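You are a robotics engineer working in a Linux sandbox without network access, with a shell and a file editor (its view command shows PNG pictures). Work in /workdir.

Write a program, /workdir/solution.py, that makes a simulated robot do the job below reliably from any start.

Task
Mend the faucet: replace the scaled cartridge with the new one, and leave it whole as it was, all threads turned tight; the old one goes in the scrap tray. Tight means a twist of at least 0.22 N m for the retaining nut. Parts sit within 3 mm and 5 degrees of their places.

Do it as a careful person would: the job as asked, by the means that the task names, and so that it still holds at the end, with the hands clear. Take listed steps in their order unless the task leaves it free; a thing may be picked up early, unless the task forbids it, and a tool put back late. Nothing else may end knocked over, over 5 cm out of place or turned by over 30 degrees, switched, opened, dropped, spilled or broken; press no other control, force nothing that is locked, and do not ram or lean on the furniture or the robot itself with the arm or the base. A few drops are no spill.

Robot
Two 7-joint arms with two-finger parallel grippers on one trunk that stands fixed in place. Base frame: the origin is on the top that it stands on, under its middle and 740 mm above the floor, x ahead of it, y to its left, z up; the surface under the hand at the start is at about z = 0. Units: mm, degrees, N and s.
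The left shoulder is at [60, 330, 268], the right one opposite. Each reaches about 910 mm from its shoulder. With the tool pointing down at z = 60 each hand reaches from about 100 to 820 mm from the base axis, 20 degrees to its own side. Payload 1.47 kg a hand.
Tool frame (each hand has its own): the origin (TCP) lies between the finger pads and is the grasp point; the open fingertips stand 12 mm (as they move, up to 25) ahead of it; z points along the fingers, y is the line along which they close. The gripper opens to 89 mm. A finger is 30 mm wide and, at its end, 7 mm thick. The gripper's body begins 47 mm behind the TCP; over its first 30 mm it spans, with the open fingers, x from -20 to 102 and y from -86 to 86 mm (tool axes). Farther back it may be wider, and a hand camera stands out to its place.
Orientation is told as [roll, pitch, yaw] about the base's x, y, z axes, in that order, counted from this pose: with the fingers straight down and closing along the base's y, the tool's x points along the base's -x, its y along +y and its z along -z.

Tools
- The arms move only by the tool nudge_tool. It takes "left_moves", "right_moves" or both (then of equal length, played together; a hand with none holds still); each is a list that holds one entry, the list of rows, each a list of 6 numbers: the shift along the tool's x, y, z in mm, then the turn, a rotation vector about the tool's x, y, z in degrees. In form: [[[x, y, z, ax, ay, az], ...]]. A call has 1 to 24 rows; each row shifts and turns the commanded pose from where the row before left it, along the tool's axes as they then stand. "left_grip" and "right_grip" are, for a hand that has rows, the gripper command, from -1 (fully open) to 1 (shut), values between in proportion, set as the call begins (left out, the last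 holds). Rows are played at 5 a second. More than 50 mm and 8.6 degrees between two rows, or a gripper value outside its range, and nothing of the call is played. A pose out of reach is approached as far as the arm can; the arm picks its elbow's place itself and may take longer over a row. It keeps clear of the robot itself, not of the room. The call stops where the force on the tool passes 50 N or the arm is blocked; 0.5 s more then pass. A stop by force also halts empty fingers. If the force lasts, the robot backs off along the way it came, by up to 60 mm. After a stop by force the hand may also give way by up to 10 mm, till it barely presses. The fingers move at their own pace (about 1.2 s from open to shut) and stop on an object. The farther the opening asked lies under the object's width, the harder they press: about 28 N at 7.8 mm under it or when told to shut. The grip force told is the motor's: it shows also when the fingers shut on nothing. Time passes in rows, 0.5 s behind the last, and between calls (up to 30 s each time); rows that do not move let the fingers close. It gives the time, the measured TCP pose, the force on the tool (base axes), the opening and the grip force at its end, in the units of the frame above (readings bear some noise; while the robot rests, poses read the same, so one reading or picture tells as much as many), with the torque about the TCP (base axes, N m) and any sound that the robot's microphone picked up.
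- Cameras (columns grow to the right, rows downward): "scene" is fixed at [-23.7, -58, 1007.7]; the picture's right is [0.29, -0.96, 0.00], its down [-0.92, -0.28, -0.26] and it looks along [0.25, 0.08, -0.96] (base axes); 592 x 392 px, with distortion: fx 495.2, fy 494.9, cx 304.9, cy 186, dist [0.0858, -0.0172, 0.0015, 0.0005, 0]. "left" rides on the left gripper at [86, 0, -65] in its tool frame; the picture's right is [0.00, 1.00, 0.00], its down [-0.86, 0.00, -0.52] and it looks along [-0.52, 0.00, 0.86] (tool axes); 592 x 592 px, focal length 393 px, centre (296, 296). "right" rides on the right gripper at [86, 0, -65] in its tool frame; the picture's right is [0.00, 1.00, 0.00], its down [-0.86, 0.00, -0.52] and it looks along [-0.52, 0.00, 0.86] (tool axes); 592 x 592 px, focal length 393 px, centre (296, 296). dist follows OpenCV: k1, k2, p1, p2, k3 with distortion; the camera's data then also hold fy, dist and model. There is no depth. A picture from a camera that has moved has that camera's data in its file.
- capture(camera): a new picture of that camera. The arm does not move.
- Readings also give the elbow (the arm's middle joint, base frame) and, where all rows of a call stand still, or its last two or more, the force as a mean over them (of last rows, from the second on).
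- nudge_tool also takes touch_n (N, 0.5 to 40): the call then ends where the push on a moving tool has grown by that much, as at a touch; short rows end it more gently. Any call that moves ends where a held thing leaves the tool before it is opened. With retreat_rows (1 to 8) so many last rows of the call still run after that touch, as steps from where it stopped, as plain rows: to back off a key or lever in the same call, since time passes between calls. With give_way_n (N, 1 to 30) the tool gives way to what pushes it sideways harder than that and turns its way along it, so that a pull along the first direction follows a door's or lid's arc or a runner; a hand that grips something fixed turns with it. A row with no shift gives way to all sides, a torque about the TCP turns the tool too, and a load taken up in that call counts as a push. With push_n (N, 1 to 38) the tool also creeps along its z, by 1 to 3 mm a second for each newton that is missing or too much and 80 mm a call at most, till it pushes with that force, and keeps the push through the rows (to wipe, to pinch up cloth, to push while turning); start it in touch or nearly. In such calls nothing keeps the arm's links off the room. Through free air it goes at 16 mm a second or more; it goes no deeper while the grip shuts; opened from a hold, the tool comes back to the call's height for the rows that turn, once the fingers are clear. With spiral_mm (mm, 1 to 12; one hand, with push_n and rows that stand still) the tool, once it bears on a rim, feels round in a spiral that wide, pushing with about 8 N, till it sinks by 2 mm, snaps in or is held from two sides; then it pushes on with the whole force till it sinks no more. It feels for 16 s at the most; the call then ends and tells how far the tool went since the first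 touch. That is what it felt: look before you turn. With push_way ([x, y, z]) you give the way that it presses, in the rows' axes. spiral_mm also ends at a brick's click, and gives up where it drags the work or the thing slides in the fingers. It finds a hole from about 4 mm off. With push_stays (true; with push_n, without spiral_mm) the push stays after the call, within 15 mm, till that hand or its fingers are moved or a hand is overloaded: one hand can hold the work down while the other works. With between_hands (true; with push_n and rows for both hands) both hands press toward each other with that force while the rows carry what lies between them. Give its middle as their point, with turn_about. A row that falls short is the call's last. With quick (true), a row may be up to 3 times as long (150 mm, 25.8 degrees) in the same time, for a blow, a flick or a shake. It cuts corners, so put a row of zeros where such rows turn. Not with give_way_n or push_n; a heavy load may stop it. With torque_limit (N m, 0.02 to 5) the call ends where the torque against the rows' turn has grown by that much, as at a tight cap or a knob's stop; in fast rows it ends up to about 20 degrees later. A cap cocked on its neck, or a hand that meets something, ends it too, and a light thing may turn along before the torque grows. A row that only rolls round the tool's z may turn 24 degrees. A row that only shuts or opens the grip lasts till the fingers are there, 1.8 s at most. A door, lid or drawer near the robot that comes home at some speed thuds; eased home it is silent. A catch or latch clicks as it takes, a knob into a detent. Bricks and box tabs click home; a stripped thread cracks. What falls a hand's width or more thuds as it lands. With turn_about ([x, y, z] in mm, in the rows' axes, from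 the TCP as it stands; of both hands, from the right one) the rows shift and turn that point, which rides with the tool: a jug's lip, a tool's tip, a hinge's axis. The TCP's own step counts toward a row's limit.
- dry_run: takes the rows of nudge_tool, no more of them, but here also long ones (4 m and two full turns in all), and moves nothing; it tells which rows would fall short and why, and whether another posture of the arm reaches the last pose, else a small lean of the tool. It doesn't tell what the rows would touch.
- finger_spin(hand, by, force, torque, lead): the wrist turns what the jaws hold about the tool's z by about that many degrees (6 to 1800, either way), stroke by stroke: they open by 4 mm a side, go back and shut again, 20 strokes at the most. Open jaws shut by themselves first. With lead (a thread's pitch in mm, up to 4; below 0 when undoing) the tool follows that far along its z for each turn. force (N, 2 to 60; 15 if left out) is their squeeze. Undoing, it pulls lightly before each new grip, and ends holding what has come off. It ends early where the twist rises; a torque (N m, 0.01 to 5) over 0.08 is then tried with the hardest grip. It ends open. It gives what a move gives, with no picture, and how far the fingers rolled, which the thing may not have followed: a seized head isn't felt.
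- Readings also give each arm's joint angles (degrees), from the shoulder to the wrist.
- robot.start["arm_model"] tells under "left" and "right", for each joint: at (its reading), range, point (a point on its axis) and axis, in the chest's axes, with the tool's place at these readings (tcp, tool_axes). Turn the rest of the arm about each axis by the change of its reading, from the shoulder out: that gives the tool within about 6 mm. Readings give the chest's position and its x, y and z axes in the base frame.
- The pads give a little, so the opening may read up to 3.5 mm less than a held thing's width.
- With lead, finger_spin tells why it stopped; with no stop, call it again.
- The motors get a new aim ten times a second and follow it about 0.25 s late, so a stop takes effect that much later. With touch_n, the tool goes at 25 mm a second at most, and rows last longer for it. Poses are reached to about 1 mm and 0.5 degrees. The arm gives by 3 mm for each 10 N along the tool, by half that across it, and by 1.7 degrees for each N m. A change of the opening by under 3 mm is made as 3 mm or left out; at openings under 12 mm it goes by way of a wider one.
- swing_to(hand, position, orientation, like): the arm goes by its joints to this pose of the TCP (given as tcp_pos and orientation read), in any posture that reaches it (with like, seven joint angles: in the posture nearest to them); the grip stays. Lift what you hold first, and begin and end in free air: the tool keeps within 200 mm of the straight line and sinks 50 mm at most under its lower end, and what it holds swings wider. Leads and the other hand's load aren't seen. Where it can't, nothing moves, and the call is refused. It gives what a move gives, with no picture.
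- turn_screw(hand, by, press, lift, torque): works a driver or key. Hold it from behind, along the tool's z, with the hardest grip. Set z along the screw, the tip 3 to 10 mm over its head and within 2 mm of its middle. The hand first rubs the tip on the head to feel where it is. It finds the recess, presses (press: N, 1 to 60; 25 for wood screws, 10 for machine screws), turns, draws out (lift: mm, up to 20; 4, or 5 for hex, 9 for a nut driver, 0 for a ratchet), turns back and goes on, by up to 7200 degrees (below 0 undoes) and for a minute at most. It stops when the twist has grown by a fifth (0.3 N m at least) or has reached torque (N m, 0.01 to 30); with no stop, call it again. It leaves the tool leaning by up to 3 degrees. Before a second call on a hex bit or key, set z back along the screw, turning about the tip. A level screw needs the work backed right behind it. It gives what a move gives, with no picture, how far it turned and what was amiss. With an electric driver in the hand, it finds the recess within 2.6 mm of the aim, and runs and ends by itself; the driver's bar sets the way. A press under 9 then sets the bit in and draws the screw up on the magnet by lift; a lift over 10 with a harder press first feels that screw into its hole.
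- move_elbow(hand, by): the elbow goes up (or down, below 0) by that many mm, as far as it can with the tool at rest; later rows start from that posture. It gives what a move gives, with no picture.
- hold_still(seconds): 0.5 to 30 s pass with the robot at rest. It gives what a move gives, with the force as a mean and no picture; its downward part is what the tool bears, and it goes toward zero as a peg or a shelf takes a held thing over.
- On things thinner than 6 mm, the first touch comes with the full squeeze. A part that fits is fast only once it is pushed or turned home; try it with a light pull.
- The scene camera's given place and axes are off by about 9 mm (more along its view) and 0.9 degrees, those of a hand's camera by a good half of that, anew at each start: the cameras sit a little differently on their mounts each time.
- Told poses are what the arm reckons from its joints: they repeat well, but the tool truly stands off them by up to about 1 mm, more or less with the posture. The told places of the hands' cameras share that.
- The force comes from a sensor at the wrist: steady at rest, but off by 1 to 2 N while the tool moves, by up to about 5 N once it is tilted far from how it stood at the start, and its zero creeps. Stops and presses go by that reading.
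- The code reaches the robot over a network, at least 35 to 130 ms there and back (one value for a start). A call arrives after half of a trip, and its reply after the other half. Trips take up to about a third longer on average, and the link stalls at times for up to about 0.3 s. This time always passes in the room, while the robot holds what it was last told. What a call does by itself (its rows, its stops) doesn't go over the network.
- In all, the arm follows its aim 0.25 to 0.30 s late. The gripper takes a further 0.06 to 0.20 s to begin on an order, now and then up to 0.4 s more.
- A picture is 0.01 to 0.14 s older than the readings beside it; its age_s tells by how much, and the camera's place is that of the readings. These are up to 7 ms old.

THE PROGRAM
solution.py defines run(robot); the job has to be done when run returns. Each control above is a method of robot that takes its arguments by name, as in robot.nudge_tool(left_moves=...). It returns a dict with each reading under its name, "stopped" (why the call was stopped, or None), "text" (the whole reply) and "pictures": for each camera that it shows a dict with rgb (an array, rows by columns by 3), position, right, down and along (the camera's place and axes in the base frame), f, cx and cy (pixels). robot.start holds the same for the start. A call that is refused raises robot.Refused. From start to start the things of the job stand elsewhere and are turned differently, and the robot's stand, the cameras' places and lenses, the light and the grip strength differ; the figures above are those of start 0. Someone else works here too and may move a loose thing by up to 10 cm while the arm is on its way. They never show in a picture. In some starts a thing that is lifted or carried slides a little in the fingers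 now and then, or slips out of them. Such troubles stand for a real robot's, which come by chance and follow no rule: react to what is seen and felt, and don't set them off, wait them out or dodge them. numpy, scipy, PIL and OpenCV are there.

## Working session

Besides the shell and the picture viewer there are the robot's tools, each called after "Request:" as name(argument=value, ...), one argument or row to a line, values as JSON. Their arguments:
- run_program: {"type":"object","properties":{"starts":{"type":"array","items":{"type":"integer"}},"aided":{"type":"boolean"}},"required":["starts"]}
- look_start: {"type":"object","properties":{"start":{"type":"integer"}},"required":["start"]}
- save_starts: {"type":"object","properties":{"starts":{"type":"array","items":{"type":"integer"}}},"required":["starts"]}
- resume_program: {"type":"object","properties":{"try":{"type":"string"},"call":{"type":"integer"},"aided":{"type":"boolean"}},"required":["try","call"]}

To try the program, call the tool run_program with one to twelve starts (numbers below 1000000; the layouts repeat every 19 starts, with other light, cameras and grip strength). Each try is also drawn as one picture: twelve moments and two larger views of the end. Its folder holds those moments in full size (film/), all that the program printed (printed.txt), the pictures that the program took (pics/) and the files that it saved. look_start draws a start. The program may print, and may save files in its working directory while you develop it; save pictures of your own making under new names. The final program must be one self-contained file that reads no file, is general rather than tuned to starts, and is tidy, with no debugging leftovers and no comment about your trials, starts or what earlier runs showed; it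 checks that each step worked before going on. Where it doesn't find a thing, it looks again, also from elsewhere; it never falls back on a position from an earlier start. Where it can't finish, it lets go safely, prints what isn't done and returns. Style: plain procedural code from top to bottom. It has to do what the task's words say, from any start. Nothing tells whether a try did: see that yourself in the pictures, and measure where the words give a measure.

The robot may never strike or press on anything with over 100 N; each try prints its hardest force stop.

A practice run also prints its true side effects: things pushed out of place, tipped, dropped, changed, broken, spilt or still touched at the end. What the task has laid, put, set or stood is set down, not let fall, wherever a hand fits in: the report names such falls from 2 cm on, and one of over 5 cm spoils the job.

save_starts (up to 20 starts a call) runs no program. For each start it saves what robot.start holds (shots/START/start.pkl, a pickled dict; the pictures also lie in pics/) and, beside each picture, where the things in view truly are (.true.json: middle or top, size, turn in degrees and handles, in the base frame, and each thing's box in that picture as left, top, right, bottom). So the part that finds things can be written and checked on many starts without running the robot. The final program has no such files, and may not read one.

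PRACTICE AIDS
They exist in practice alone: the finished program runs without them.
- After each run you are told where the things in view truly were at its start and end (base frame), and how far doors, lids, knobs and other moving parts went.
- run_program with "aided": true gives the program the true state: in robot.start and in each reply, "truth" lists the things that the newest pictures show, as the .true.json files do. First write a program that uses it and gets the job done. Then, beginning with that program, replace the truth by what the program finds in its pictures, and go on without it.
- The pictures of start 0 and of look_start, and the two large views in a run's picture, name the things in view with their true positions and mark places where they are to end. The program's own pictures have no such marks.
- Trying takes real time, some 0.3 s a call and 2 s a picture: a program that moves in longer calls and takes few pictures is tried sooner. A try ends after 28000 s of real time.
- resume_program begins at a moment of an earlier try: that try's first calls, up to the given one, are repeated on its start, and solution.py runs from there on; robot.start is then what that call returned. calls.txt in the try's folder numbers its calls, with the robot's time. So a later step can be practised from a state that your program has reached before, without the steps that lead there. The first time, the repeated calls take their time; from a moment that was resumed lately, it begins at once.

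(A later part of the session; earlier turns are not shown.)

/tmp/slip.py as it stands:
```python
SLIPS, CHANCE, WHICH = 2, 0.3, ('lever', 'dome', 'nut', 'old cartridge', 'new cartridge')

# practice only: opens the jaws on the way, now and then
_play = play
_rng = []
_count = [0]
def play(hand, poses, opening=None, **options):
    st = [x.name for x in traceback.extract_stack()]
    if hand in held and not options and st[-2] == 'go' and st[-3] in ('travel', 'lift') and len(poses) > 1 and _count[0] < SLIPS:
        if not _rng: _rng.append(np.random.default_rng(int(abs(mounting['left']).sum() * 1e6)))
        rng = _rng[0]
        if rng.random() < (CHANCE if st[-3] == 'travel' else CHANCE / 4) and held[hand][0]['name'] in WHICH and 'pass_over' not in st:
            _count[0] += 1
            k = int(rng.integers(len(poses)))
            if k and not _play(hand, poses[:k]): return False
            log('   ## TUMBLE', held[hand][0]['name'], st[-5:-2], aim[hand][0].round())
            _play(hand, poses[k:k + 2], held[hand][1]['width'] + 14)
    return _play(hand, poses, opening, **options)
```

```bash
cd /workdir; cat src/d_room.py; cat dev/p1.py
```

```text
# ---------------------------------------------------------------- keeping clear of things
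# A block is an upright prism: (middle, yaw, half length, half width, rounding, bottom, top).

def blocks_of(part):
    blocks = []
    for low, high in lie_of(part)['bounds']:
        half = (high - low)[:2] / 2
        rounding = 0.8 * min(half)
        blocks.append((part['place'] + turned(low[:2] + half, part['yaw']), part['yaw'], *(half - rounding), rounding,
                       part['foot'] + low[2], part['foot'] + high[2]))
    return blocks


def obstacles(without=()):
    blocks = [(ORIGIN, 0, 0, 0, 52, 0, 62), (ORIGIN, 0, 0, 0, 30, 0, 700),
              (np.array([-14.0, 0.0]), 0, 88, 19, 8, 88, 106)]
    for hand in HANDS:
        blocks += [(shoulder[hand], 0, 0, 0, 65, 0, 30), (shoulder[hand], 0, 0, 0, 55, 0, 330)]
    if not parts:
        return blocks
    place, back = room['wall']
    blocks.append((place + 100 * unit(back), back, 100, 2000, 0, 0, 2000))
    place, yaw = room['faucet']
    if 'faucet' not in without:
        blocks += [(place, yaw - 20, 88, 58, 0, 0, PLATE_TOP), (place, 0, 0, 0, 25, 0, BODY_TOP)]
        blocks += [(place + out * unit(yaw), yaw, 14, 0, 11, 40 + 0.23 * out, 72 + 0.23 * out) for out in (35, 60, 85, 112)]
    place, yaw = room['tray']
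    for side in (-1, 1):
        blocks += [(place + turned((63.5 * side, 0), yaw), yaw, 1.5, 50, 0, 0, TRAY_RIM),
                   (place + turned((0, 48.5 * side), yaw), yaw, 65, 1.5, 0, 0, TRAY_RIM)]
    place, back = room['leaflet']
    for share in np.arange(8) / 8:
        front = 145 * share
        blocks.append((place + (front + 195) / 2 * unit(back), back, (195 - front) / 2, 212, 0, 0,
                       265 * share + 33))
    in_hand = [part['name'] for part, _ in held.values()]
    for name, part in parts.items():
        if name not in in_hand and name not in without and not (part['fitted'] and 'faucet' in without):
            blocks += blocks_of(part)
    return blocks


def fingertips(opening):
    """How far the fingertips stand ahead of the TCP."""
    return np.sqrt(55 ** 2 - (opening / 2 - 8.9) ** 2) - 30


def hand_balls(opening):
    """The hand as balls (x, y, z, radius) in tool axes."""
    tip, half = fingertips(opening), opening / 2
    balls = [(88, 0, -72, 28), (50, 0, -85, 25), (0, 0, -120, 48), (0, 0, -180, 55), (0, 0, -240, 60)]
    for side in (-1, 1):
        balls += [(x, side * (half + 4), tip - 5, 5) for x in (-10, 0, 10)]
        balls += [(x, side * (half + 6), tip - back, 7) for x in (-8, 8) for back in (17, 30)]
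        balls += [(0, side * (half + 12), tip - 45, 17), (0, side * (half + 22), tip - 64, 22),
                  (0, side * 25, -78, 31)]
    return np.array(balls, float)


def grip_stop(grip, place, yaw, foot):
    """The hand's stop at which it has that grip on a part that stands there."""
    heading = yaw + grip['turn']
    along = tool_axes(heading, grip['tilt'])[:, 2]
    return np.r_[place + turned(grip['offset'], yaw), foot + grip['hold'] - 16] - 16 * along, heading, grip['tilt']


def pick_stop(grip, part):
    return grip_stop(grip, part['place'], part['yaw'], part['foot'])


def backed_off(stop, by):
    place, heading, tilt = stop
    return place - by * tool_axes(heading, tilt)[:, 2], heading, tilt


def load_balls(part, grip):
    """A gripped part's hull as small balls in tool axes."""
    points = lie_of(part)['shape']['points'][::7]
    if part['fallen'] and not part['fitted']:
        points = np.r_[points, points - ASKEW * UP]
    place, axes = pose_of(grip_stop(grip, ORIGIN, 0, 0))
    return np.c_[(points - place) @ axes, np.full(len(points), 2.0)]


def clearance(balls, places, axes, blocks):
    """The least gap between the balls and the blocks, for each place of the TCP."""
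    points = np.asarray(places)[..., None, :] + balls[:, :3] @ axes.T
    least = np.full(points.shape[:-1], np.inf)
    for middle, yaw, half_length, half_width, rounding, bottom, top in blocks:
        out = np.abs(turned(points[..., :2] - middle, -yaw)) - (half_length, half_width)
        flat = np.linalg.norm(np.maximum(out, 0), axis=-1) + np.minimum(out.max(-1), 0) - rounding
        tall = np.maximum(bottom - points[..., 2], points[..., 2] - top)
        gap = np.hypot(np.maximum(flat, 0), np.maximum(tall, 0)) + np.minimum(np.maximum(flat, tall), 0)
        least = np.minimum(least, gap)
    return (least - balls[:, 3]).min(-1)


def room_at(places, height, blocks):
    """The least gap between the blocks and a point at that height over each of the places."""
    return clearance(np.array([[0.0, 0.0, height, 0.0]]), places[..., :2] @ np.eye(2, 3), np.eye(3), blocks)


def routes(hand, stop):
    """Ways to the stop: straight on, or with the hand's turn made on the way, first, last or high up."""
    start = stop_of(aim[hand])
    middle = np.r_[lookout(hand)[:2], max(start[0][2], stop[0][2])]
    return [[stop]] + [[(via, outward(hand, via) + wrist_roll(hand, *end[:2]), end[2]) for end in (start, stop)] + [stop]
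                       for via in (middle, start[0], stop[0], lookout(hand))]


def in_reach(hand, stops):
    return any(can_follow(hand, route + stops[1:]) for route in routes(hand, stops[0])[::4])


def raised(hand, route, balls, step):
    """The route lifted over the things on the way, and by how much it is tighter than at its ends."""
    blocks = obstacles()
    line = [aim[hand]] + path(hand, route, step=step - 5, turn=7.5)
    lifts = np.arange(0, 320, 8.0)
    need, widest = [], []
    for place, axes in line:
        gaps = clearance(balls, place + lifts[:, None] * UP, axes, blocks)
        tight = np.flatnonzero(gaps < min(14, gaps[-1] - 1))
        need.append(place[2] + lifts[tight[-1] + 1] if len(tight) else 0)
        widest.append(gaps[-1])
    need = np.max([need, need[1:] + [0], [0] + need[:-1]], axis=0)
    heights = np.minimum(np.maximum.accumulate(need), np.maximum.accumulate(need[::-1])[::-1])
    stops = [stop_of((np.r_[place[:2], max(place[2], height)], axes)) for (place, axes), height in zip(line, heights)]
    return stops + route[-1:], min(14, widest[0], widest[-1]) - min(widest)


def travel(hand, stop, opening=None):
    """Goes to the stop, as low as the things on the way allow."""
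    balls = hand_balls(max(reading[hand + '_grip_width'], opening or 0))
    step = 45.0
    if hand in held:
        balls, step = np.r_[balls, load_balls(*held[hand])], 25.0
    ways = []
    for route in routes(hand, stop):
        stops, lack = raised(hand, route, balls, step)
        ways.append((max(lack, 3) + 10 * (not can_follow(hand, stops)), stops))
        if ways[-1][0] == 3:
            break
    go(hand, min(ways, key=lambda way: way[0])[1], step, opening=opening)


def lookout(hand):
    return np.array([260.0, 110.0 * SIDE[hand], 450.0])


def back_out(hand):
    """Frees an arm that is held up, by the roomiest short move that it can make."""
    blocks, balls = obstacles(), hand_balls(reading[hand + '_grip_width'])
    stops = [shifted(hand, np.r_[40 * unit(way), rise]) for way in range(0, 360, 30) for rise in (10, 40)]
    stops.sort(key=lambda stop: -min(clearance(balls, *pose_of(stop), blocks), 30) - 0.3 * elbow_room(hand, stop))
    stop = next((stop for stop in stops if can_follow(hand, [stop])), None)
    if stop:
        ease_to(hand, pose_of(stop))


def retire(hand):
    """Lifts the hand out of the other one's way, with the elbow upright."""
    place, heading, _ = stop_of(aim[hand])
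    rest = np.r_[shoulder[hand] + 260 * unit(rest_side[hand]), 600]
    if np.linalg.norm(place - rest) < 10:
        return
    roll = np.clip(wrist_roll(hand, place, heading), -60, 60)
    for _ in range(4):
        try:
            if aim[hand][0][2] < 399 and parts:
                travel(hand, (lookout(hand), outward(hand, lookout(hand)) + roll, 0))
            go(hand, [shifted(hand, max(0, 400 - aim[hand][0][2]) * UP)])
            break
        except Stuck:
            back_out(hand)
    if aim[hand][0][2] < 300:
        raise Stuck(f'the {hand} arm does not come free')
    with suppress(Stuck):
        go(hand, [(rest, rest_side[hand] + roll, 0)])
    posture = [-SIDE[hand] * rest_side[hand], -15, 0, 65, 0, 130, SIDE[hand] * roll]
    with suppress(robot.Refused):
        reading.update(robot.swing_to(hand=hand, position=rest.tolist(), like=[float(angle) for angle in posture],
                                      orientation=[0, 0, float(wrap(rest_side[hand] + roll + 180))]))
        aim[hand] = measured(hand)


def other(hand):
    return HANDS[1 - HANDS.index(hand)]


def bare(places):
    """How far the bare table reaches round each place."""
    cells = np.rint((np.asarray(places) - MAP_CORNER) / MAP_CELL).astype(int)
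    cells = np.clip(cells, 0, np.array(room['bare'].shape[::-1]) - 1)
    return room['bare'][cells[..., 1], cells[..., 0]]


def free_spot(hand, worker):
    """A place and yaw on the table where this hand can stand its part and the worker can take it again."""
    part, grip = held[hand]
    faucet = room['faucet'][0]
    places = grid(faucet, 375, 15)
    usable = bare(places) > 40
    for each in (hand, worker):
        usable &= (distance(places, shoulder[each]) > 260) & (distance(places, shoulder[each]) < 620)
    places = places[usable]
    blocks = obstacles(without=[part['name']])
    balls = np.r_[hand_balls(grip['opening']), load_balls(part, grip)]
    leeway = room_at(places, 46, blocks) - (60 if part['tip'] or not grip['fits'] else 0)
    site = (0.1 * np.minimum(bare(places), 110) + 0.08 * np.minimum(wall_gap(places), wall_gap(faucet) + 80)
            - 0.06 * distance(places, faucet) - 0.04 * distance(places, aim[hand][0])
            + 0.05 * np.minimum(distance(places, shoulder[other(worker)]), 330))
    choices = []
    for heading in range(0, 360, 20):
        offset, _, tilt = grip_stop(grip, ORIGIN, heading - grip['turn'], 0)
        tcps = np.c_[places, np.zeros(len(places))] + offset
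        gaps = np.min([clearance(balls, tcps + lift * UP, tool_axes(heading, tilt), blocks) for lift in (0, 50)], 0)
        rolls = np.abs([wrist_roll(worker, places, heading - grip['turn'] + each['turn'])
                        for each in fitting_grips(worker, part)]).min(0)
        rolls = np.maximum(rolls, np.abs(wrist_roll(hand, places, heading)))
        cramped = np.maximum(250 - elbow_room(hand, (tcps, heading, tilt)), 0)
        merit = (site + np.minimum(np.minimum(gaps, leeway), 35) - 0.5 * cramped - 0.04 * rolls - 30 * (rolls > 105)
                 - 0.03 * abs(wrap(heading - stop_of(aim[hand])[1])))
        choices += [(merit[i], places[i], heading) for i in np.flatnonzero((gaps > 10) & (rolls < 125))]
    choices.sort(key=lambda choice: -choice[0])
    while choices:
        _, place, heading = choices[0]
        stop = grip_stop(grip, place, heading - grip['turn'], 0)
        if in_reach(hand, [backed_off(stop, 110), stop]):
            return place, heading - grip['turn']
        choices = [each for each in choices if distance(each[1], place) > 40 or abs(wrap(each[2] - heading)) > 45]
    raise Trouble(f'there is no free spot for the {part["name"]}')
exec(open('/workdir/dev/vlib.py').read())
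np.set_printoptions(precision=2,suppress=True,linewidth=200)
arms.update(pickle.load(open('/workdir/shots/0/start.pkl','rb'))['arm_model'])
s=load('runs/026_start137/p19_sight.pkl'); room.update(s['room'])
shoulder.update(left=np.array([60.,330]),right=np.array([60.,-330])); note_wall()
for n in LIES: note_part(n, room['faucet'][0], True)
def world(hand,q,b):
    p,a=arm_at(hand,q); return np.c_[p[-1]+b[:,:3]@a.T,b[:,3]],p
for name in ('lever','dome','nut','new cartridge'):
  for tip in range(1,len(LIES[name])):
    part=parts[name]; part['tip']=tip
    giver,taker='right','left'
    for g in fitting_grips(giver,part)[:2]:
        held.clear(); held[giver]=part,g; t=time.time()
        taking,(shift,turn),q=plan_passing(giver)
        p,a=arm_at(giver,q[0]); o,b=arm_at(taker,q[1])
        out=[]
        for wall,rs in (((540*unit(45),45),(-25,50)),((np.array([675.,0]),0),(-58,-58)),((np.array([675.,0]),0),(45,45))):
            room['wall']=wall; bg=np.r_[hand_balls(g['width']),load_balls(part,g)]; bt=hand_balls(taking['opening'])
            rg=np.r_[rs[0],-15,0,65,0,130,0]; rt=np.r_[rs[1],-15,0,65,0,130,0]; m=[]
            for qg,qt in [(x,rt) for x in np.linspace(rg,q[0],15)]+[(q[0],x) for x in np.linspace(rt,q[1],15)]:
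                (G,pg),(T,pt)=world(giver,qg,bg),world(taker,qt,bt); Z=np.r_[G,T]
                m.append([(distance_matrix(G[:,:3],T[:,:3])-G[:,3:]-T[:,3]).min(),(wall_gap(Z)-Z[:,3]).min(),wall_gap(np.r_[pg[3:5],pt[3:5]]).min(),(Z[:,2]-Z[:,3]).min(),(np.hypot(*Z[:,:2].T)-Z[:,3]).min()])
            out.append(np.min(m,0).round().astype(int).tolist())
        print(name,tip,g['turn'],'take',taking['turn'],'t%.1f'%(time.time()-t),q.round().astype(int).tolist(),'tcp',p[-1].round(),'miss',np.linalg.norm(p[-1]+a@(shift-WAIT_AT*turn[:,2])-o[-1]).round(1)); print('       hh,handwall,elbwall,z,post',*out)
    part['tip']=0
```

```bash
cd /workdir; cat src/c_see.py src/c_shapes.py
```

```text
# ---------------------------------------------------------------- finding things

def look(hand):
    return view_of(hand, robot.capture(camera=hand)['pictures'][hand])


def overview(rolls):
    """Views straight down from high up, by each hand. Those taken before the work then show only what has changed."""
    views = []
    for hand in HANDS:
        retire(other(hand))
        if not parts:
            go(hand, [shifted(hand, max(0, 400 - aim[hand][0][2]) * UP)])
        for roll in rolls:
            travel(hand, (lookout(hand), outward(hand, lookout(hand)) + SIDE[hand] * roll, 31))
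            view = look(hand)
            if not parts:
                first_views[hand, roll] = view['levels']
            elif (hand, roll) in first_views:
                view['levels'] = [np.int16(now) - then for now, then in zip(view['levels'], first_views[hand, roll])]
            views.append(view)
    return views


def best_score(views, shape, place, yaw, foot):
    """The score in the view that shows the shape best."""
    return max(scan([view], shape, grid(place, 9, 1.5), [yaw], foot, 1.5)[0].max() for view in views)


def table(step):
    places = grid(np.array([300.0, 0.0]), 560, step)
    return places[np.abs(places[:, 0] - 300) < 380]


def in_the_open(places):
    """Leaves out the places at the robot's feet and behind the leaflet's front."""
    middle, back = room['leaflet']
    depth, across = turned(places - middle, -back).T
    at_feet = np.min([distance(places, foot) for foot in [np.zeros(2), *shoulder.values()]], 0) < 65
    return places[~at_feet & ((depth < -8) | (np.abs(across) > 215 + 0.3 * depth))]


def map_table(views):
    """Notes how far the bare wood reaches round each place, and the leaflet as the gap that it leaves in it."""
    columns, rows = np.meshgrid(*map(np.arange, MAP_SIZE))
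    places = MAP_CORNER + MAP_CELL * np.dstack([columns, rows])
    wood = np.max([cv2.remap(np.float32(view['levels'][2][EDGE_BINS + COLOURS.index('wood')]),
                             np.float32(project(camera_in(view), np.dstack([places, 0 * rows])) / 4),
                             None, cv2.INTER_LINEAR) for view in views], 0)
    wood = cv2.medianBlur(np.uint8(wood > 0.2 * MAP_SCALE), 3)
    wood[(0, -1), :] = wood[:, (0, -1)] = 0
    room['bare'] = MAP_CELL * cv2.distanceTransform(wood, cv2.DIST_L2, 5)
    gaps = []
    for back in range(-110, 111, 2):
        depth, across = turned(grid(np.zeros(2), 60 * MAP_CELL, MAP_CELL), -back).T
        inside = (depth > 0) & (depth < 150) & (np.abs(across) < 210)
        margin = (depth > -25) & (depth < 150) & (np.abs(across) < 240) & ~inside
        pattern = (margin / margin.sum() - inside / inside.sum()).reshape(121, 121)
        scores = cv2.filter2D(np.float32(wood), -1, pattern, borderType=cv2.BORDER_CONSTANT).ravel()
        gaps.append((scores.max(), places.reshape(-1, 2)[scores.argmax()], back))
    _, place, back = max(gaps, key=lambda result: result[0])
    room['leaflet'] = fit(views, SHAPES['leaflet'], 0, grid(place, 42, 6), back + np.arange(-2, 3, 2), 6, finest=2)[1:]


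def note_wall():
    """The wall rises from the table's back edge, which runs along the faucet's plate."""
    back = room['faucet'][1] + 70
    wood = MAP_CORNER + MAP_CELL * np.argwhere(room['bare'].T > 10)
    room['wall'] = (np.percentile(wood @ unit(back), 99.5) + 12) * unit(back), back


def seated_yaw(kind):
    """A cartridge's key points away from the spout, the lever along it."""
    return room['faucet'][1] + (180 if kind == 'cartridge' else 0)


def note_part(name, place, fitted):
    kind = name.split()[-1]
    parts[name] = dict(name=name, kind=kind, place=place, yaw=seated_yaw(kind), foot=PARTS[kind]['seat'] * fitted,
                       tip=0, fitted=fitted, lost=not fitted, fallen=False, missed=[])


def survey():
    """Finds the leaflet, the faucet, the tray, the new cartridge and the wall; gives the views."""
    wanted = [('faucet', 13, range(0, 360, 12)), ('tray', 20, range(0, 180, 20)), ('new cartridge', 7, [0])]
    views = []
    for rolls in OVERVIEWS:
        views += overview(rolls)
        map_table(views)
        while wanted:
            name, step, yaws = wanted[0]
            _, place, yaw = fit(views, SHAPES[name], 0, in_the_open(table(step)), yaws, step, finest=2)
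            if best_score(views, SHAPES[name], place, yaw, 0) < 0.3:
                break
            room[wanted.pop(0)[0]] = place, yaw
        if not wanted:
            break
    else:
        raise Trouble(f'the {wanted[0][0]} is not to be seen')
    note_wall()
    note_part('new cartridge', room.pop('new cartridge')[0], fitted=False)
    for name in ('lever', 'dome', 'nut', 'old cartridge'):
        note_part(name, room['faucet'][0], fitted=True)
    return views


def calibrate(views):
    """Finds the cameras' mounting errors and the faucet's axis from the lever's marks and the plate's screws."""
    place, yaw = room['faucet']
    names = ['marks'] + 4 * ['screw']
    spots = place + turned([(0, 0), (75, 45), (75, -45), (-75, 45), (-75, -45)], yaw - 20)
    feet, tops = [PARTS['lever']['seat']] + 4 * [PLATE_TOP], [131.1] + 4 * [PLATE_TOP + 1]
    sightings = []
    for view in views:
        for index, name in enumerate(names):
            score, spot, _ = fit([view], SHAPES[name], feet[index], grid(spots[index], 20, 1), [yaw], 1, 0.1, tries=1)
            if score > 0.55:
                sightings.append((view, index, project(camera_in(view), np.r_[spot, tops[index]])))

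    def misses(unknown):
        errors = dict(zip(HANDS, unknown[:12].reshape(2, 6)))
        points = np.c_[spots + unknown[12:].reshape(-1, 2), tops]
        pixels = [project(camera_of(view['picture'], errors[view['hand']]), points[index]) - pixel
                  for view, index, pixel in sightings]
        return np.r_[np.ravel(pixels), unknown[:12] / np.tile(np.repeat([8, 0.8], 3), 2)]

    rough = least_squares(misses, np.zeros(22), loss='soft_l1')
    result = least_squares(misses, rough.x, loss='cauchy')
    agree = np.linalg.norm(result.fun[:-12].reshape(-1, 2), axis=1) < 2
    if sum(good and index == 0 for good, (_, index, _) in zip(agree, sightings)) < 3:
        return False
    mounting.update(zip(HANDS, result.x[:12].reshape(2, 6)))
    axis = place + result.x[12:14]
    yaws = yaw + np.arange(-6, 6, 0.25)
    room['faucet'] = axis, scan(views[-4:], SHAPES['lever'], axis[None], yaws, feet[0], 0.5)[1][0]
    return True


def centre_on_faucet(hand, views):
    """Looks at the whole faucet from all round, and notes the parts in it."""
    for height in (184, 215):
        place = np.r_[room['faucet'][0], height]
        first = np.sign(wrist_roll(hand, *stop_of(aim[hand])[:2])) or 1
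        for roll in (105, 35, -35, -105):
            travel(hand, (place, outward(hand, place) + first * roll, 0))
            views.append(look(hand))
        if calibrate(views):
            for part in parts.values():
                if part['fitted']:
                    note_part(part['name'], room['faucet'][0], fitted=True)
            return
    raise Trouble("the faucet's axis can not be made out")


def views_round(hand, place):
    """Up to three views of the place from different sides."""
    views, sides = [], []
    blocks = obstacles()
    for each in (hand, other(hand)):
        balls = np.r_[hand_balls(FULLY_OPEN), load_balls(*held[each])] if each in held else hand_balls(FULLY_OPEN)
        headings = sorted(range(0, 360, 15), key=lambda heading: abs(wrap(heading - stop_of(aim[each])[1])))
        for tilt, heading in [(tilt, heading) for tilt in (0, 15, 31) for heading in headings]:
            axes = tool_axes(heading, tilt)
            stop = np.r_[place, 20] - axes @ MID_VIEW, heading, tilt
            if (len(views) < 3 and other(each) not in held and all(abs(wrap(heading - side)) > 85 for side in sides)
                    and clearance(balls, stop[0], axes, blocks) > 25 and abs(wrist_roll(each, *stop[:2])) < 130
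                    and 220 < elbow_room(each, stop) < 700 and in_reach(each, [stop])):
                retire(other(each))
                with suppress(Stuck):
                    travel(each, stop, None if each in held else FULLY_OPEN)
                    views.append(look(each))
                    sides.append(heading)
    return views


def ground(places):
    """The height of what bears a part at each of the places."""
    (faucet, faucet_yaw), (tray, tray_yaw) = room['faucet'], room['tray']
    on_plate = (np.abs(turned(places - faucet, 20 - faucet_yaw)) < (87, 57)).all(-1)
    in_tray = (np.abs(turned(places - tray, -tray_yaw)) < (62, 47)).all(-1)
    return np.where(on_plate, PLATE_TOP, np.where(in_tray, TRAY_FLOOR, 0))


def matches(views, part, places):
    """Where and how the part may lie among the places, as (score, place, yaw, foot, tip), the likeliest first.

    A spot counts for less each time that the fingers have come back empty from it."""
    places = in_the_open(places[distance(places, room['faucet'][0]) > 33])
    others = [block for each in parts.values() if each is not part for block in blocks_of(each)]
    places = places[room_at(places, 15, others) > 14]
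    feet = ground(places)
    found = [(score - 0.07 * sum(distance(place, spot) < 25 for spot, _ in part['missed']), place, yaw, foot, tip)
             for tip, lie in enumerate(LIES[part['name']]) for foot in np.unique(feet) if views
             for score, place, yaw in fits(views, lie['shape'], foot, places[feet == foot], lie['yaws'], 5, finest=0.6)]
    return sorted(found, key=lambda match: -match[0])


def likely_spots(part):
    """Where to look for the part, and how far round: first at its last known place, then where the overviews hint."""
    yield part['place'], 200
    for rolls in OVERVIEWS:
        spots = []
        for _, place, *_ in matches(overview(rolls), part, table(5)):
            if len(spots) < 3 and all(distance(place, spot) > 60 for spot in spots):
                spots.append(place)
                yield place, 70


def find_key(views, part):
    """Notes which way an upright cartridge's key points. False where the views don't show it."""
    score, yaw = max(np.ravel(scan([view], SHAPES['key'], part['place'][None], range(0, 360, 3), part['foot'], 1)).tolist()
                     for view in views)
    if score > 0.44:
        part['yaw'] = yaw
    return score > 0.44


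def search(hand, part):
    """Notes where and how a loose part lies. False where the key of an upright cartridge is yet to be seen."""
    sightings = []
    for spot, reach in likely_spots(part):
        views = views_round(hand, spot)
        sightings += [(*match, views) for match in matches(views, part, grid(spot, reach, 5))[:1]]
        if sightings and sightings[-1][0] > SURE_MATCH[part['name']]:
            break
    score, place, yaw, foot, tip, views = max(sightings, key=lambda sighting: sighting[0], default=[0] * 6)
    if score < 0.12:
        raise Trouble(f'the {part["name"]} is not to be found')
    part.update(place=place, foot=foot, tip=tip, fitted=False)
    if len(lie_of(part)['yaws']) > 1:
        part['yaw'] = yaw
    return part['kind'] != 'cartridge' or tip > 0 or find_key(views, part)


def sight(hand, part):
    """Makes the part's place and yaw exact from just above it. False where it is not there."""
    if part['tip'] or part['fitted'] and part['kind'] != 'nut':
        return True
    views, shape = [look(hand)], lie_of(part)['shape']
    if part['fitted']:
        part['yaw'] += wrap(scan(views, shape, part['place'][None], range(60), part['foot'], 1)[1][0] - part['yaw'], 60)
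        return True
    yaws = part['yaw'] + (np.arange(-30, 31, 10) if len(lie_of(part)['yaws']) > 1 else np.zeros(1))
    score, place, yaw = fit(views, shape, part['foot'], grid(part['place'], 30, 2), yaws, 2, tries=1)
    if score < 0.33:
        return False
    moved, part['place'] = distance(place, part['place']) > 8, place
    if part['kind'] == 'cartridge':
        return find_key(views, part) or not moved
    part['yaw'] = yaw
    return True


def find_tray(views):
    if not views:
        return False
    _, place, yaw = fit(views, SHAPES['tray'], 0, grid(room['tray'][0], 130, 10), range(0, 180, 12), 10, finest=1)
    if best_score(views, SHAPES['tray'], place, yaw, 0) < 0.3:
        return False
    room['tray'] = place, yaw
    return True


def lever_error(hand):
    """By how much the fitted lever points off its first direction, as seen from above."""
    place, yaw = room['faucet']
    yaws = yaw + np.arange(-20, 20, 0.25)
    return scan([look(hand)], SHAPES['lever'], place[None], yaws, PARTS['lever']['seat'], 0.5)[1][0] - yaw


# ---------------------------------------------------------------- what the things look like

MARKS = [(box((-1.6, 1.6), (-3.6, -0.4), (24, 24.2)), 'red'), (box((-1.6, 1.6), (0.4, 3.6), (24, 24.2)), 'blue')]
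KEY = [(box((17.4, 20.5), (-2, 2), (0, 34)), 'red')]
STEM = [(box((-4.5, 4.5), (-4.5, 4.5), (56, 74)), None)]
SOLIDS = {
    'lever': [(disc(20.8, 0, 21), None), (np.r_[disc(20.8, 21), disc(19.3, 24)], 'grey'),
              (box((20, 88), (-7, 7), (13, 22)), None), (disc(6.3, -0.2, 0), 'dark')] + MARKS,
    'dome': [(np.r_[disc(22.5, 0, 9), disc(20.5, 14.5), disc(16, 17.8)], 'grey'),
             (disc(12.3, 17.8, 18), 'dark'), (disc(19, -0.2, 0), None)],
    'nut': [(disc(18.5, 10, 21.8, corners=6), 'brass'), (disc(17, 0.2, 10), 'brass'),
            (disc(11.8, 21.8, 22), 'dark'), (disc(11.5, 0, 0.2), 'dark')],
    'new cartridge': [(disc(17.5, 0, 34), 'blue'), (disc(11, 34, 56), 'grey')] + STEM,
    'old cartridge': [(disc(17.5, 0, 34), None), (disc(11, 34, 56), None)] + STEM,
    'marks': MARKS,
    'key': KEY,
    'screw': [(disc(3.7, 0, 1, corners=12), 'grey')],
    'faucet': [(disc(20, 107, 131, corners=12), 'grey'), (box((20, 88), (-7, 7), (120, 129)), 'grey'),
               (disc(23.5, 19, 106, corners=12), None),
               (np.r_[box([23], (-8, 8), (55, 65)), box([130], (-8, 8), (80, 90))], None),
               (box((-87, 87), (-57, 57), (0, 19)) @ Rotation.from_euler('z', 20, degrees=True).as_matrix(), None)],
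    'tray': [(box((-62.5, 62.5), (-47.5, 47.5), (0, 24)), 'red')],
    'leaflet': [(np.r_[box((0, 193), (-210, 210), [0]), box([153], (-210, 210), [265])], 'grey')],
}
SHAPES = {name: sculpt(solids, {'faucet': 16, 'tray': 10, 'leaflet': 16}.get(name, 3)) for name, solids in SOLIDS.items()}


def lies(name):
    """The ways in which the part rests on a table with its middle over the origin; the first is upright."""
    kind = name.split()[-1]
    middle = PARTS[kind]['height'] / 2 * UP
    results = []
    for form in [dict(PARTS[kind], angles=(0, 0, 0), pinch=(0, 0, 0))] + TIPPED[kind]:
        turn = Rotation.from_euler('xyz', form['angles'], degrees=True)
        lowest = min(turn.apply(corners)[:, 2].min() for corners, _ in SOLIDS[name])
        origin = np.r_[-turn.apply(middle)[:2], -lowest]
        solids = [(origin + turn.apply(corners), colour) for corners, colour in SOLIDS[name]]
        lopsided = kind == 'lever' or abs(turn.apply(UP)[2]) < 0.5
        results.append(dict(form, origin=origin, axes=turn.as_matrix(), offset=(origin + turn.apply(form['pinch']))[:2],
                            shape=sculpt(solids, 3), bounds=[(corners.min(0), corners.max(0)) for corners, _ in solids],
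                            yaws=range(0, 360, 12) if lopsided else range(0, 60, 15) if kind == 'nut' else [0]))
    return results


LIES = {name: lies(name) for name in ('lever', 'dome', 'nut', 'new cartridge', 'old cartridge')}


def lie_of(part):
    return LIES[part['name']][part['tip']]
```

```bash
cd /workdir; cat src/c_match.py; cat dev/dbg.py; cat dev/slip.py; cat dev/summ.py; cat dev/acts.py
```

```text
# ---------------------------------------------------------------- matching shapes to pictures
# A shape is a list of convex solids, each given as (corners, colour). It is matched by the
# direction of its visible edges and by the colour within its solids.

EDGE_BINS = 12
MAP_SCALE = 120
COLOURS = ['red', 'blue', 'brass', 'dark', 'grey', 'wood']


def disc(radius, *heights, corners=24):
    return np.array([(*(radius * unit(360 * k / corners)), z) for k in range(corners) for z in heights])


def box(xs, ys, zs):
    return np.array([(x, y, z) for x in xs for y in ys for z in zs], float)


def sculpt(solids, spacing):
    """Samples the edges and the insides of the solids."""
    samples, hulls = [], []
    for index, (corners, colour) in enumerate(solids):
        hull = ConvexHull(corners)
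        hulls.append(np.unique(hull.equations.round(5), axis=0))
        normals, size = hull.equations[:, :3], np.median(np.ptp(corners, axis=0))
        for facet, neighbours in enumerate(hull.neighbors):
            for opposite, neighbour in enumerate(neighbours):
                if neighbour > facet and normals[facet] @ normals[neighbour] < 0.999:
                    a, b = corners[np.delete(hull.simplices[facet], opposite)]
                    count = max(1, round(np.linalg.norm(b - a) / spacing))
                    samples += [(a + (k + 0.5) / count * (b - a), (b - a) / count, normals[facet], normals[neighbour],
                                 -1, -1, size) for k in range(count)]
        if colour:
            shares = np.random.default_rng(0).dirichlet(np.full(len(corners), 2 / len(corners)), 24)
            samples += [(point, UP, UP, -UP, COLOURS.index(colour), index, size) for point in shares @ corners]
    names = ('points', 'steps', 'face', 'other face', 'colour', 'solid', 'size')
    return dict(zip(names, map(np.array, zip(*samples))), hulls=hulls)


def in_sight(shape, eye):
    """Which samples show from the eye, given in the shape's own frame."""
    rays = eye - shape['points']
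    rays /= np.linalg.norm(rays, axis=1)[:, None]
    crease = (shape['face'] * shape['other face']).sum(1) < 0.7
    shows = crease | ((shape['face'] * rays).sum(1) * (shape['other face'] * rays).sum(1) < 0)
    for index, planes in enumerate(shape['hulls']):
        rates = rays @ planes[:, :3].T + 1e-9
        spans = -(shape['points'] @ planes[:, :3].T + planes[:, 3]) / rates
        chord = np.where(rates > 0, spans, np.inf).min(1) - np.where(rates < 0, spans, 0).max(1).clip(0)
        shows &= (chord < 0.05) | (shape['solid'] == index)
    return shows


def camera_of(picture, error):
    """The camera's place and its projection matrix, with its mounting error (shift, turn) taken in."""
    axes = np.array([picture['right'], picture['down'], picture['along']])
    eye = picture['position'] + error[:3] @ axes
    lens = np.array([[picture['f'], 0, picture['cx'] - 0.5], [0, picture['f'], picture['cy'] - 0.5], [0, 0, 1]])
    return eye, lens @ Rotation.from_rotvec(error[3:], degrees=True).as_matrix() @ axes


def camera_in(view):
    return camera_of(view['picture'], mounting[view['hand']])


def project(camera, points):
    eye, matrix = camera
    rays = (points - eye) @ matrix.T
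    return rays[..., :2] / np.maximum(rays[..., 2:], 1)


def feature_maps(rgb):
    """For each edge direction and each colour, a map from -1 (against) to 1 (for)."""
    image = np.log(cv2.GaussianBlur(rgb.astype(np.float32), (0, 0), 0.7) + 15)
    dx, dy = (cv2.Sobel(image, -1, *order, scale=0.125) for order in ((1, 0), (0, 1)))
    energy = (dx ** 2 + dy ** 2).sum(2)
    weight = 1 / (np.sqrt(energy) + 0.08) / (np.sqrt(energy) + 0.02)
    even, odd = (dy ** 2 - dx ** 2).sum(2) * weight, -2 * (dx * dy).sum(2) * weight
    for cos, sin in unit(np.arange(EDGE_BINS) * 360 / EDGE_BINS).astype(np.float32):
        yield even * cos + odd * sin
    red, green, blue = cv2.split(image)
    rosy, yellow = red - green, green - blue
    woody = (yellow > 0.12) & (yellow < 0.6) & (np.abs(rosy - 0.4 * yellow) < 0.15)
    usual_yellow, usual_light = (np.median(each[woody]) if woody.any() else 0 for each in (yellow, green))
    warmth = (rosy + yellow) / max(1.5 * usual_yellow, 0.3)
    tints = [(rosy - 0.7 * yellow - 0.2) / 0.15, (-0.25 - rosy - yellow) / 0.15, (yellow - usual_yellow - 0.2) / 0.12,
             (usual_light - green - 0.6) / 0.3, (0.55 - np.abs(warmth)) / 0.15,
             np.minimum((warmth - 0.55) / 0.15, (0.2 - np.abs(rosy - 0.4 * yellow)) / 0.05)]
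    for tint in tints:
        yield np.clip(tint, -1, 1).astype(np.float32)


def view_of(hand, picture):
    """The picture's feature maps from fine to coarse, blank where the fingers or their load hide the room."""
    camera = camera_of(picture, mounting[hand])
    place, axes = measured(hand)
    free = np.zeros(picture['rgb'].shape[:2], np.uint8)
    free[2:-2, 2:-2] = 1
    opening = reading[hand + '_grip_width']
    hulls = [load_balls(*held[hand])[:, :3]] if hand in held else []
    for side in (-1, 1):
        finger = box((-18, 18), side * (opening / 2 + np.array([-3, 14])), fingertips(opening) + np.array([3, -50]))
        hulls.append(np.r_[finger, [(0, side * (opening / 2 + 45), -45)]])
    for hull in hulls:
        cv2.fillConvexPoly(free, cv2.convexHull(project(camera, place + hull @ axes.T).astype(np.int32)), 0)
    levels = [[] for _ in range(5)]
    for feature in feature_maps(picture['rgb']):
        feature = MAP_SCALE * feature * free
        for level in levels:
            level.append(np.pad(np.rint(feature[1:-1, 1:-1]).astype(np.int8), 1))
            feature = cv2.pyrDown(feature)
    return dict(hand=hand, picture=picture, levels=[np.array(level) for level in levels])


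def rate(view, shape, places, yaw, foot, coarseness):
    """How well the shape matches the view at each of the places, which lie close together."""
    eye, matrix = camera = camera_in(view)
    origin = np.r_[places.mean(0), foot]
    turn = Rotation.from_euler('z', yaw, degrees=True).as_matrix()
    shows = in_sight(shape, (eye - origin) @ turn) & (shape['size'] > coarseness)
    points, colours = origin + shape['points'][shows] @ turn.T, shape['colour'][shows]
    steps = project(camera, points + shape['steps'][shows] @ turn.T) - project(camera, points)
    channels = np.where(colours < 0, np.rint(bearing(steps) * EDGE_BINS / 180).astype(int) % EDGE_BINS,
                        EDGE_BINS + colours)
    lengths = np.linalg.norm(steps, axis=1) * (colours < 0)
    counts = np.bincount(colours + 1)[colours + 1]
    weights = lengths / max(lengths.sum(), 1e-9) + (colours >= 0) * 0.2 / np.maximum(counts, 10)
    rays = (points - eye) @ matrix.T
    level = int(np.clip(np.log2(coarseness * view['picture']['f'] / max(rays[:, 2].mean(), 1)), 0, 4))
    maps = view['levels'][level]
    rays = rays.T.astype(np.float32)[:, None] + (matrix[:, :2] @ (places - origin[:2]).T).astype(np.float32)[..., None]
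    scale = 1 / 2 ** level / np.maximum(rays[2], 1)
    columns = np.clip(rays[0] * scale + 0.5, 0, maps.shape[2] - 1).astype(np.int32)
    rows = np.clip(rays[1] * scale + 0.5, 0, maps.shape[1] - 1).astype(np.int32)
    values = maps.take((channels * maps.shape[1] + rows) * maps.shape[2] + columns)
    return values @ weights / max(weights.sum(), 1) / MAP_SCALE


def grid(middle, reach, step):
    offsets = step * np.arange(-(reach // step), reach // step + 1)
    return middle + np.stack(np.meshgrid(offsets, offsets), -1).reshape(-1, 2)


def scan(views, shape, places, yaws, foot, step):
    """The best score at each place and the yaw that gives it."""
    scores = np.zeros((len(yaws), len(places)))
    _, tiles = np.unique((places - places.min(0)) // max(90, 12 * step), axis=0, return_inverse=True)
    for tile in range(tiles.max() + 1):
        inside = tiles.ravel() == tile
        for row, yaw in zip(scores, yaws):
            row[inside] = np.mean([rate(view, shape, places[inside], yaw, foot, step) for view in views], 0)
    return scores.max(0), np.asarray(yaws, float)[scores.argmax(0)]


def fits(views, shape, foot, places, yaws, step, finest=0.2, tries=3):
    """The few best (score, place, yaw) of the shape, from a scan over the places, refined step by step."""
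    scores, best_yaws = scan(views, shape, places, yaws, foot, step)
    results = []
    for _ in range(tries):
        best = scores.argmax()
        place, yaw = places[best], best_yaws[best]
        scores[distance(places, place) < 4 * step] = -9
        size, swing = step, yaws[1] - yaws[0] if len(yaws) > 1 else 0
        while size > finest:
            size, swing = size / 2, swing / 2
            near = grid(place, 3 * size, size)
            near_scores, near_yaws = scan(views, shape, near, np.unique(yaw + swing * np.arange(-2, 3)), foot, size)
            score, place, yaw = (each[near_scores.argmax()] for each in (near_scores, near, near_yaws))
        results.append((score, place, yaw))
    return sorted(results, key=lambda result: -result[0])


def fit(*arguments, **options):
    return fits(*arguments, **options)[0]


import pickle, sys, traceback, time
_N = [0]
def log(*a):
    with open('log.txt', 'a') as f: print(*a, file=f)
def _stack():
    return [x.name for x in traceback.extract_stack()[:-2] if x.filename == __file__ and x.name not in ('run', 'play', 'go', '<genexpr>', '<lambda>', 'shift_part', 'w', 'f')]
def _p(p): return (p['name'], p['place'].round(1).tolist(), round(float(p['yaw'])), float(p['foot']), p['tip'])
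def _wrap(name):
    g = globals()[name]
    def w(*a, **k):
        t = time.process_time(); r = g(*a, **k)
        log('   ##', name, r if isinstance(r, (bool, np.bool_)) else round(float(r), 2) if name in ('best_score', 'lever_error') else '', [_p(x) for x in a if isinstance(x, dict) and 'fitted' in x] or '',
            {k: (v[0].round(1).tolist(), round(float(v[1]), 1)) for k, v in room.items() if k != 'bare'} if name in ('survey', 'calibrate', 'find_tray') else '',
            {h: m.round(1).tolist() for h, m in mounting.items()} if name == 'calibrate' else '', 'cpu %.1f' % (time.process_time() - t))
        return r
    globals()[name] = w
for _n in ('survey', 'calibrate', 'search', 'find_key', 'sight', 'find_tray', 'best_score', 'grasp', 'lever_error'): _wrap(_n)
_matches = matches
def matches(views, part, places):
    t = time.process_time(); r = _matches(views, part, places)
    log('   ## matches', part['name'], len(views), [(round(float(m[0]), 2), m[1].round().astype(int).tolist(), int(m[2]), int(m[3]), m[4]) for m in r[:1 if len(views) < 4 else 5]], 'cpu %.1f' % (time.process_time() - t))
    return r
class _Spy:
    def __init__(s, r): s.r = r; s.start = r.start; s.Refused = r.Refused; s.n = 0
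    def __getattr__(s, k):
        def f(**kw):
            st = _stack()
            if s.n > 1500 or time.process_time() > 1100: raise RuntimeError('dev cap')
            try: r = getattr(s.r, k)(**kw)
            except s.r.Refused as e:
                log('REFUSED', k, e); raise
            s.n += 1
            if k == 'capture':
                _N[0] += 1; cam = kw['camera']; name = st[-2] if len(st) > 1 else 'x'
                pickle.dump(dict(pic=r['pictures'][cam], hand=cam, r={k: v for k, v in reading.items() if k not in ('pictures', 'truth')}, truth=r.get('truth'),
                     parts={k: dict(v) for k, v in parts.items()}, room={k: v for k, v in room.items()}, mounting=dict(mounting), held={h: (p['name'], g) for h, (p, g) in held.items()}), open(f'p{_N[0]:02d}_{name}.pkl', 'wb'))
                log(s.n, '   snap', _N[0], name, [(o['name'], o['centre'][:2], o['foot_top_z'][0], o['yaw'], o['tilt']) for o in r.get('truth') or [] if 'centre' in o and o['name'] not in ('leaflet', 'scrap tray')] if name not in ('overview', 'centre_on_faucet') else '')
                return r
            if k == 'dry_run':
                if 'fall short' in r['text']: log(s.n, '   dry', '/'.join(x for x in st if x not in ('can_follow',))[-40:], r['text'][:150].replace('\n', ' '))
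                return r
            h = kw.get('hand') or ('left' if 'left_moves' in kw else 'right' if 'right_moves' in kw else s.h); s.h = h
            o = {a: b for a, b in kw.items() if 'moves' not in a and a not in ('push_way', 'hand', 'seconds', 'position', 'orientation', 'like')}
            if k == 'hold_still': log(s.n, '     T', r[h + '_ft_torque'][2], r[h + '_grip_width']); return r
            log(s.n, 't%.0f' % r['time'], '/'.join(st[-3:]), h[0], r[h + '_tcp_pos'], 'o', r[h + '_orientation'], 'F', r[h + '_force'], 'Tz', r[h + '_ft_torque'][2], 'w', r[h + '_grip_width'], 'q', [int(v) for v in r[h + '_joint angles']], 'eg', int(wall_gap(r[h + '_elbow'])), {a.replace(h + '_', ''): round(b, 2) for a, b in o.items()} or '')
            for l in r['text'].split('\n'):
                if not l.startswith(('time', 'left_', 'right_', 'chest', 'left joints', 'right joints')): log('   >>', l[:200])
            return r
        return f
_run = run
def run(r):
    _run(_Spy(r))

# practice only: opens the jaws on the way, now and then
_play = play
_rng = []
_count = [0]
def play(hand, poses, opening=None, **options):
    st = [x.name for x in traceback.extract_stack()]
    if hand in held and not options and st[-2] == 'go' and st[-3] in ('travel', 'lift') and len(poses) > 1 and _count[0] < SLIPS:
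        if not _rng: _rng.append(np.random.default_rng(int(abs(mounting['left']).sum() * 1e6)))
        rng = _rng[0]
        if rng.random() < (CHANCE if st[-3] == 'travel' else CHANCE / 4) and held[hand][0]['name'] in WHICH and 'pass_over' not in st:
            _count[0] += 1
            k = int(rng.integers(len(poses)))
            if k and not _play(hand, poses[:k]): return False
            log('   ## TUMBLE', held[hand][0]['name'], st[-5:-2], aim[hand][0].round())
            _play(hand, poses[k:k + 2], held[hand][1]['width'] + 14)
    return _play(hand, poses, opening, **options)
import sys,glob,re,os
for d in sorted(glob.glob(f'runs/{sys.argv[1]}_start*')):
    if not os.path.exists(d+'/log.txt'): continue
    L=open(d+'/log.txt').read().split('\n')
    out=[];last=None
    for l in L:
        m=re.match(r'\d+ t\d+ (\S+) ([lr]) \[(\S+), (\S+), (\S+)\]',l)
        if m:
            if last and 'bear_down' in last[0] and 'bear_down' not in m[1]: out.append(last[0].split('/')[-2][:2]+'%.0f'%last[1])
            last=(m[1],float(m[5])); h=m[2]
        elif '## grasp' in l: out.append(('' if 'True' in l else '!')+h.upper()+':'+re.search(r"\('(\w+)",l)[1])
        elif '## sight False' in l: out.append('UNSEEN')
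        elif '## find ' in l: out.append('find'+('' if 'True' in l else '!'))
        elif '## find_key False' in l: out.append('nokey')
        elif 'heard' in l: out.append('*'+l.split()[-1][:2])
        elif 'spiral' in l and '>>' in l: out.append('SPIRAL')
        elif 'left the tool' in l and 'press_top' not in last[0] and 'retire' not in last[0]: out.append('DROP')
        elif 'TUMBLE' in l: out.append('TUMBLE')
        elif 'leant on' in l: out.append('LEANT')
        elif 'out of reach' in l: out.append('OOR')
    print(d.split('start')[1],int(d.split('start')[1])%19,' '.join(out))
import re,sys
# acts.py RUN_startN : one line per change of activity
last=None;n=0;mg=999
for l in open(f'/workdir/runs/{sys.argv[1]}/log.txt'):
    m=re.match(r'(\d+) (t\d+) (\S+) ([lr]) (\[.*?\]) o (\[.*?\]).* w (\S+) q (\[.*?\]) eg (-?\d+)',l)
    if m:
        key=(m[3].split('/')[0],m[4])
        if key!=last and last: print(*prev,'n',n,'min eg',mg); n=0; mg=999
        last=key; n+=1; mg=min(mg,int(m[9])); prev=m[1],m[2],m[3],m[4],m[5],'w',m[7],m[8]
    elif 'TUMBLE' in l or 'leant' in l or 'REFUSED' in l or '## matches' in l or '## grasp' in l: print(l.rstrip()[:110])
```

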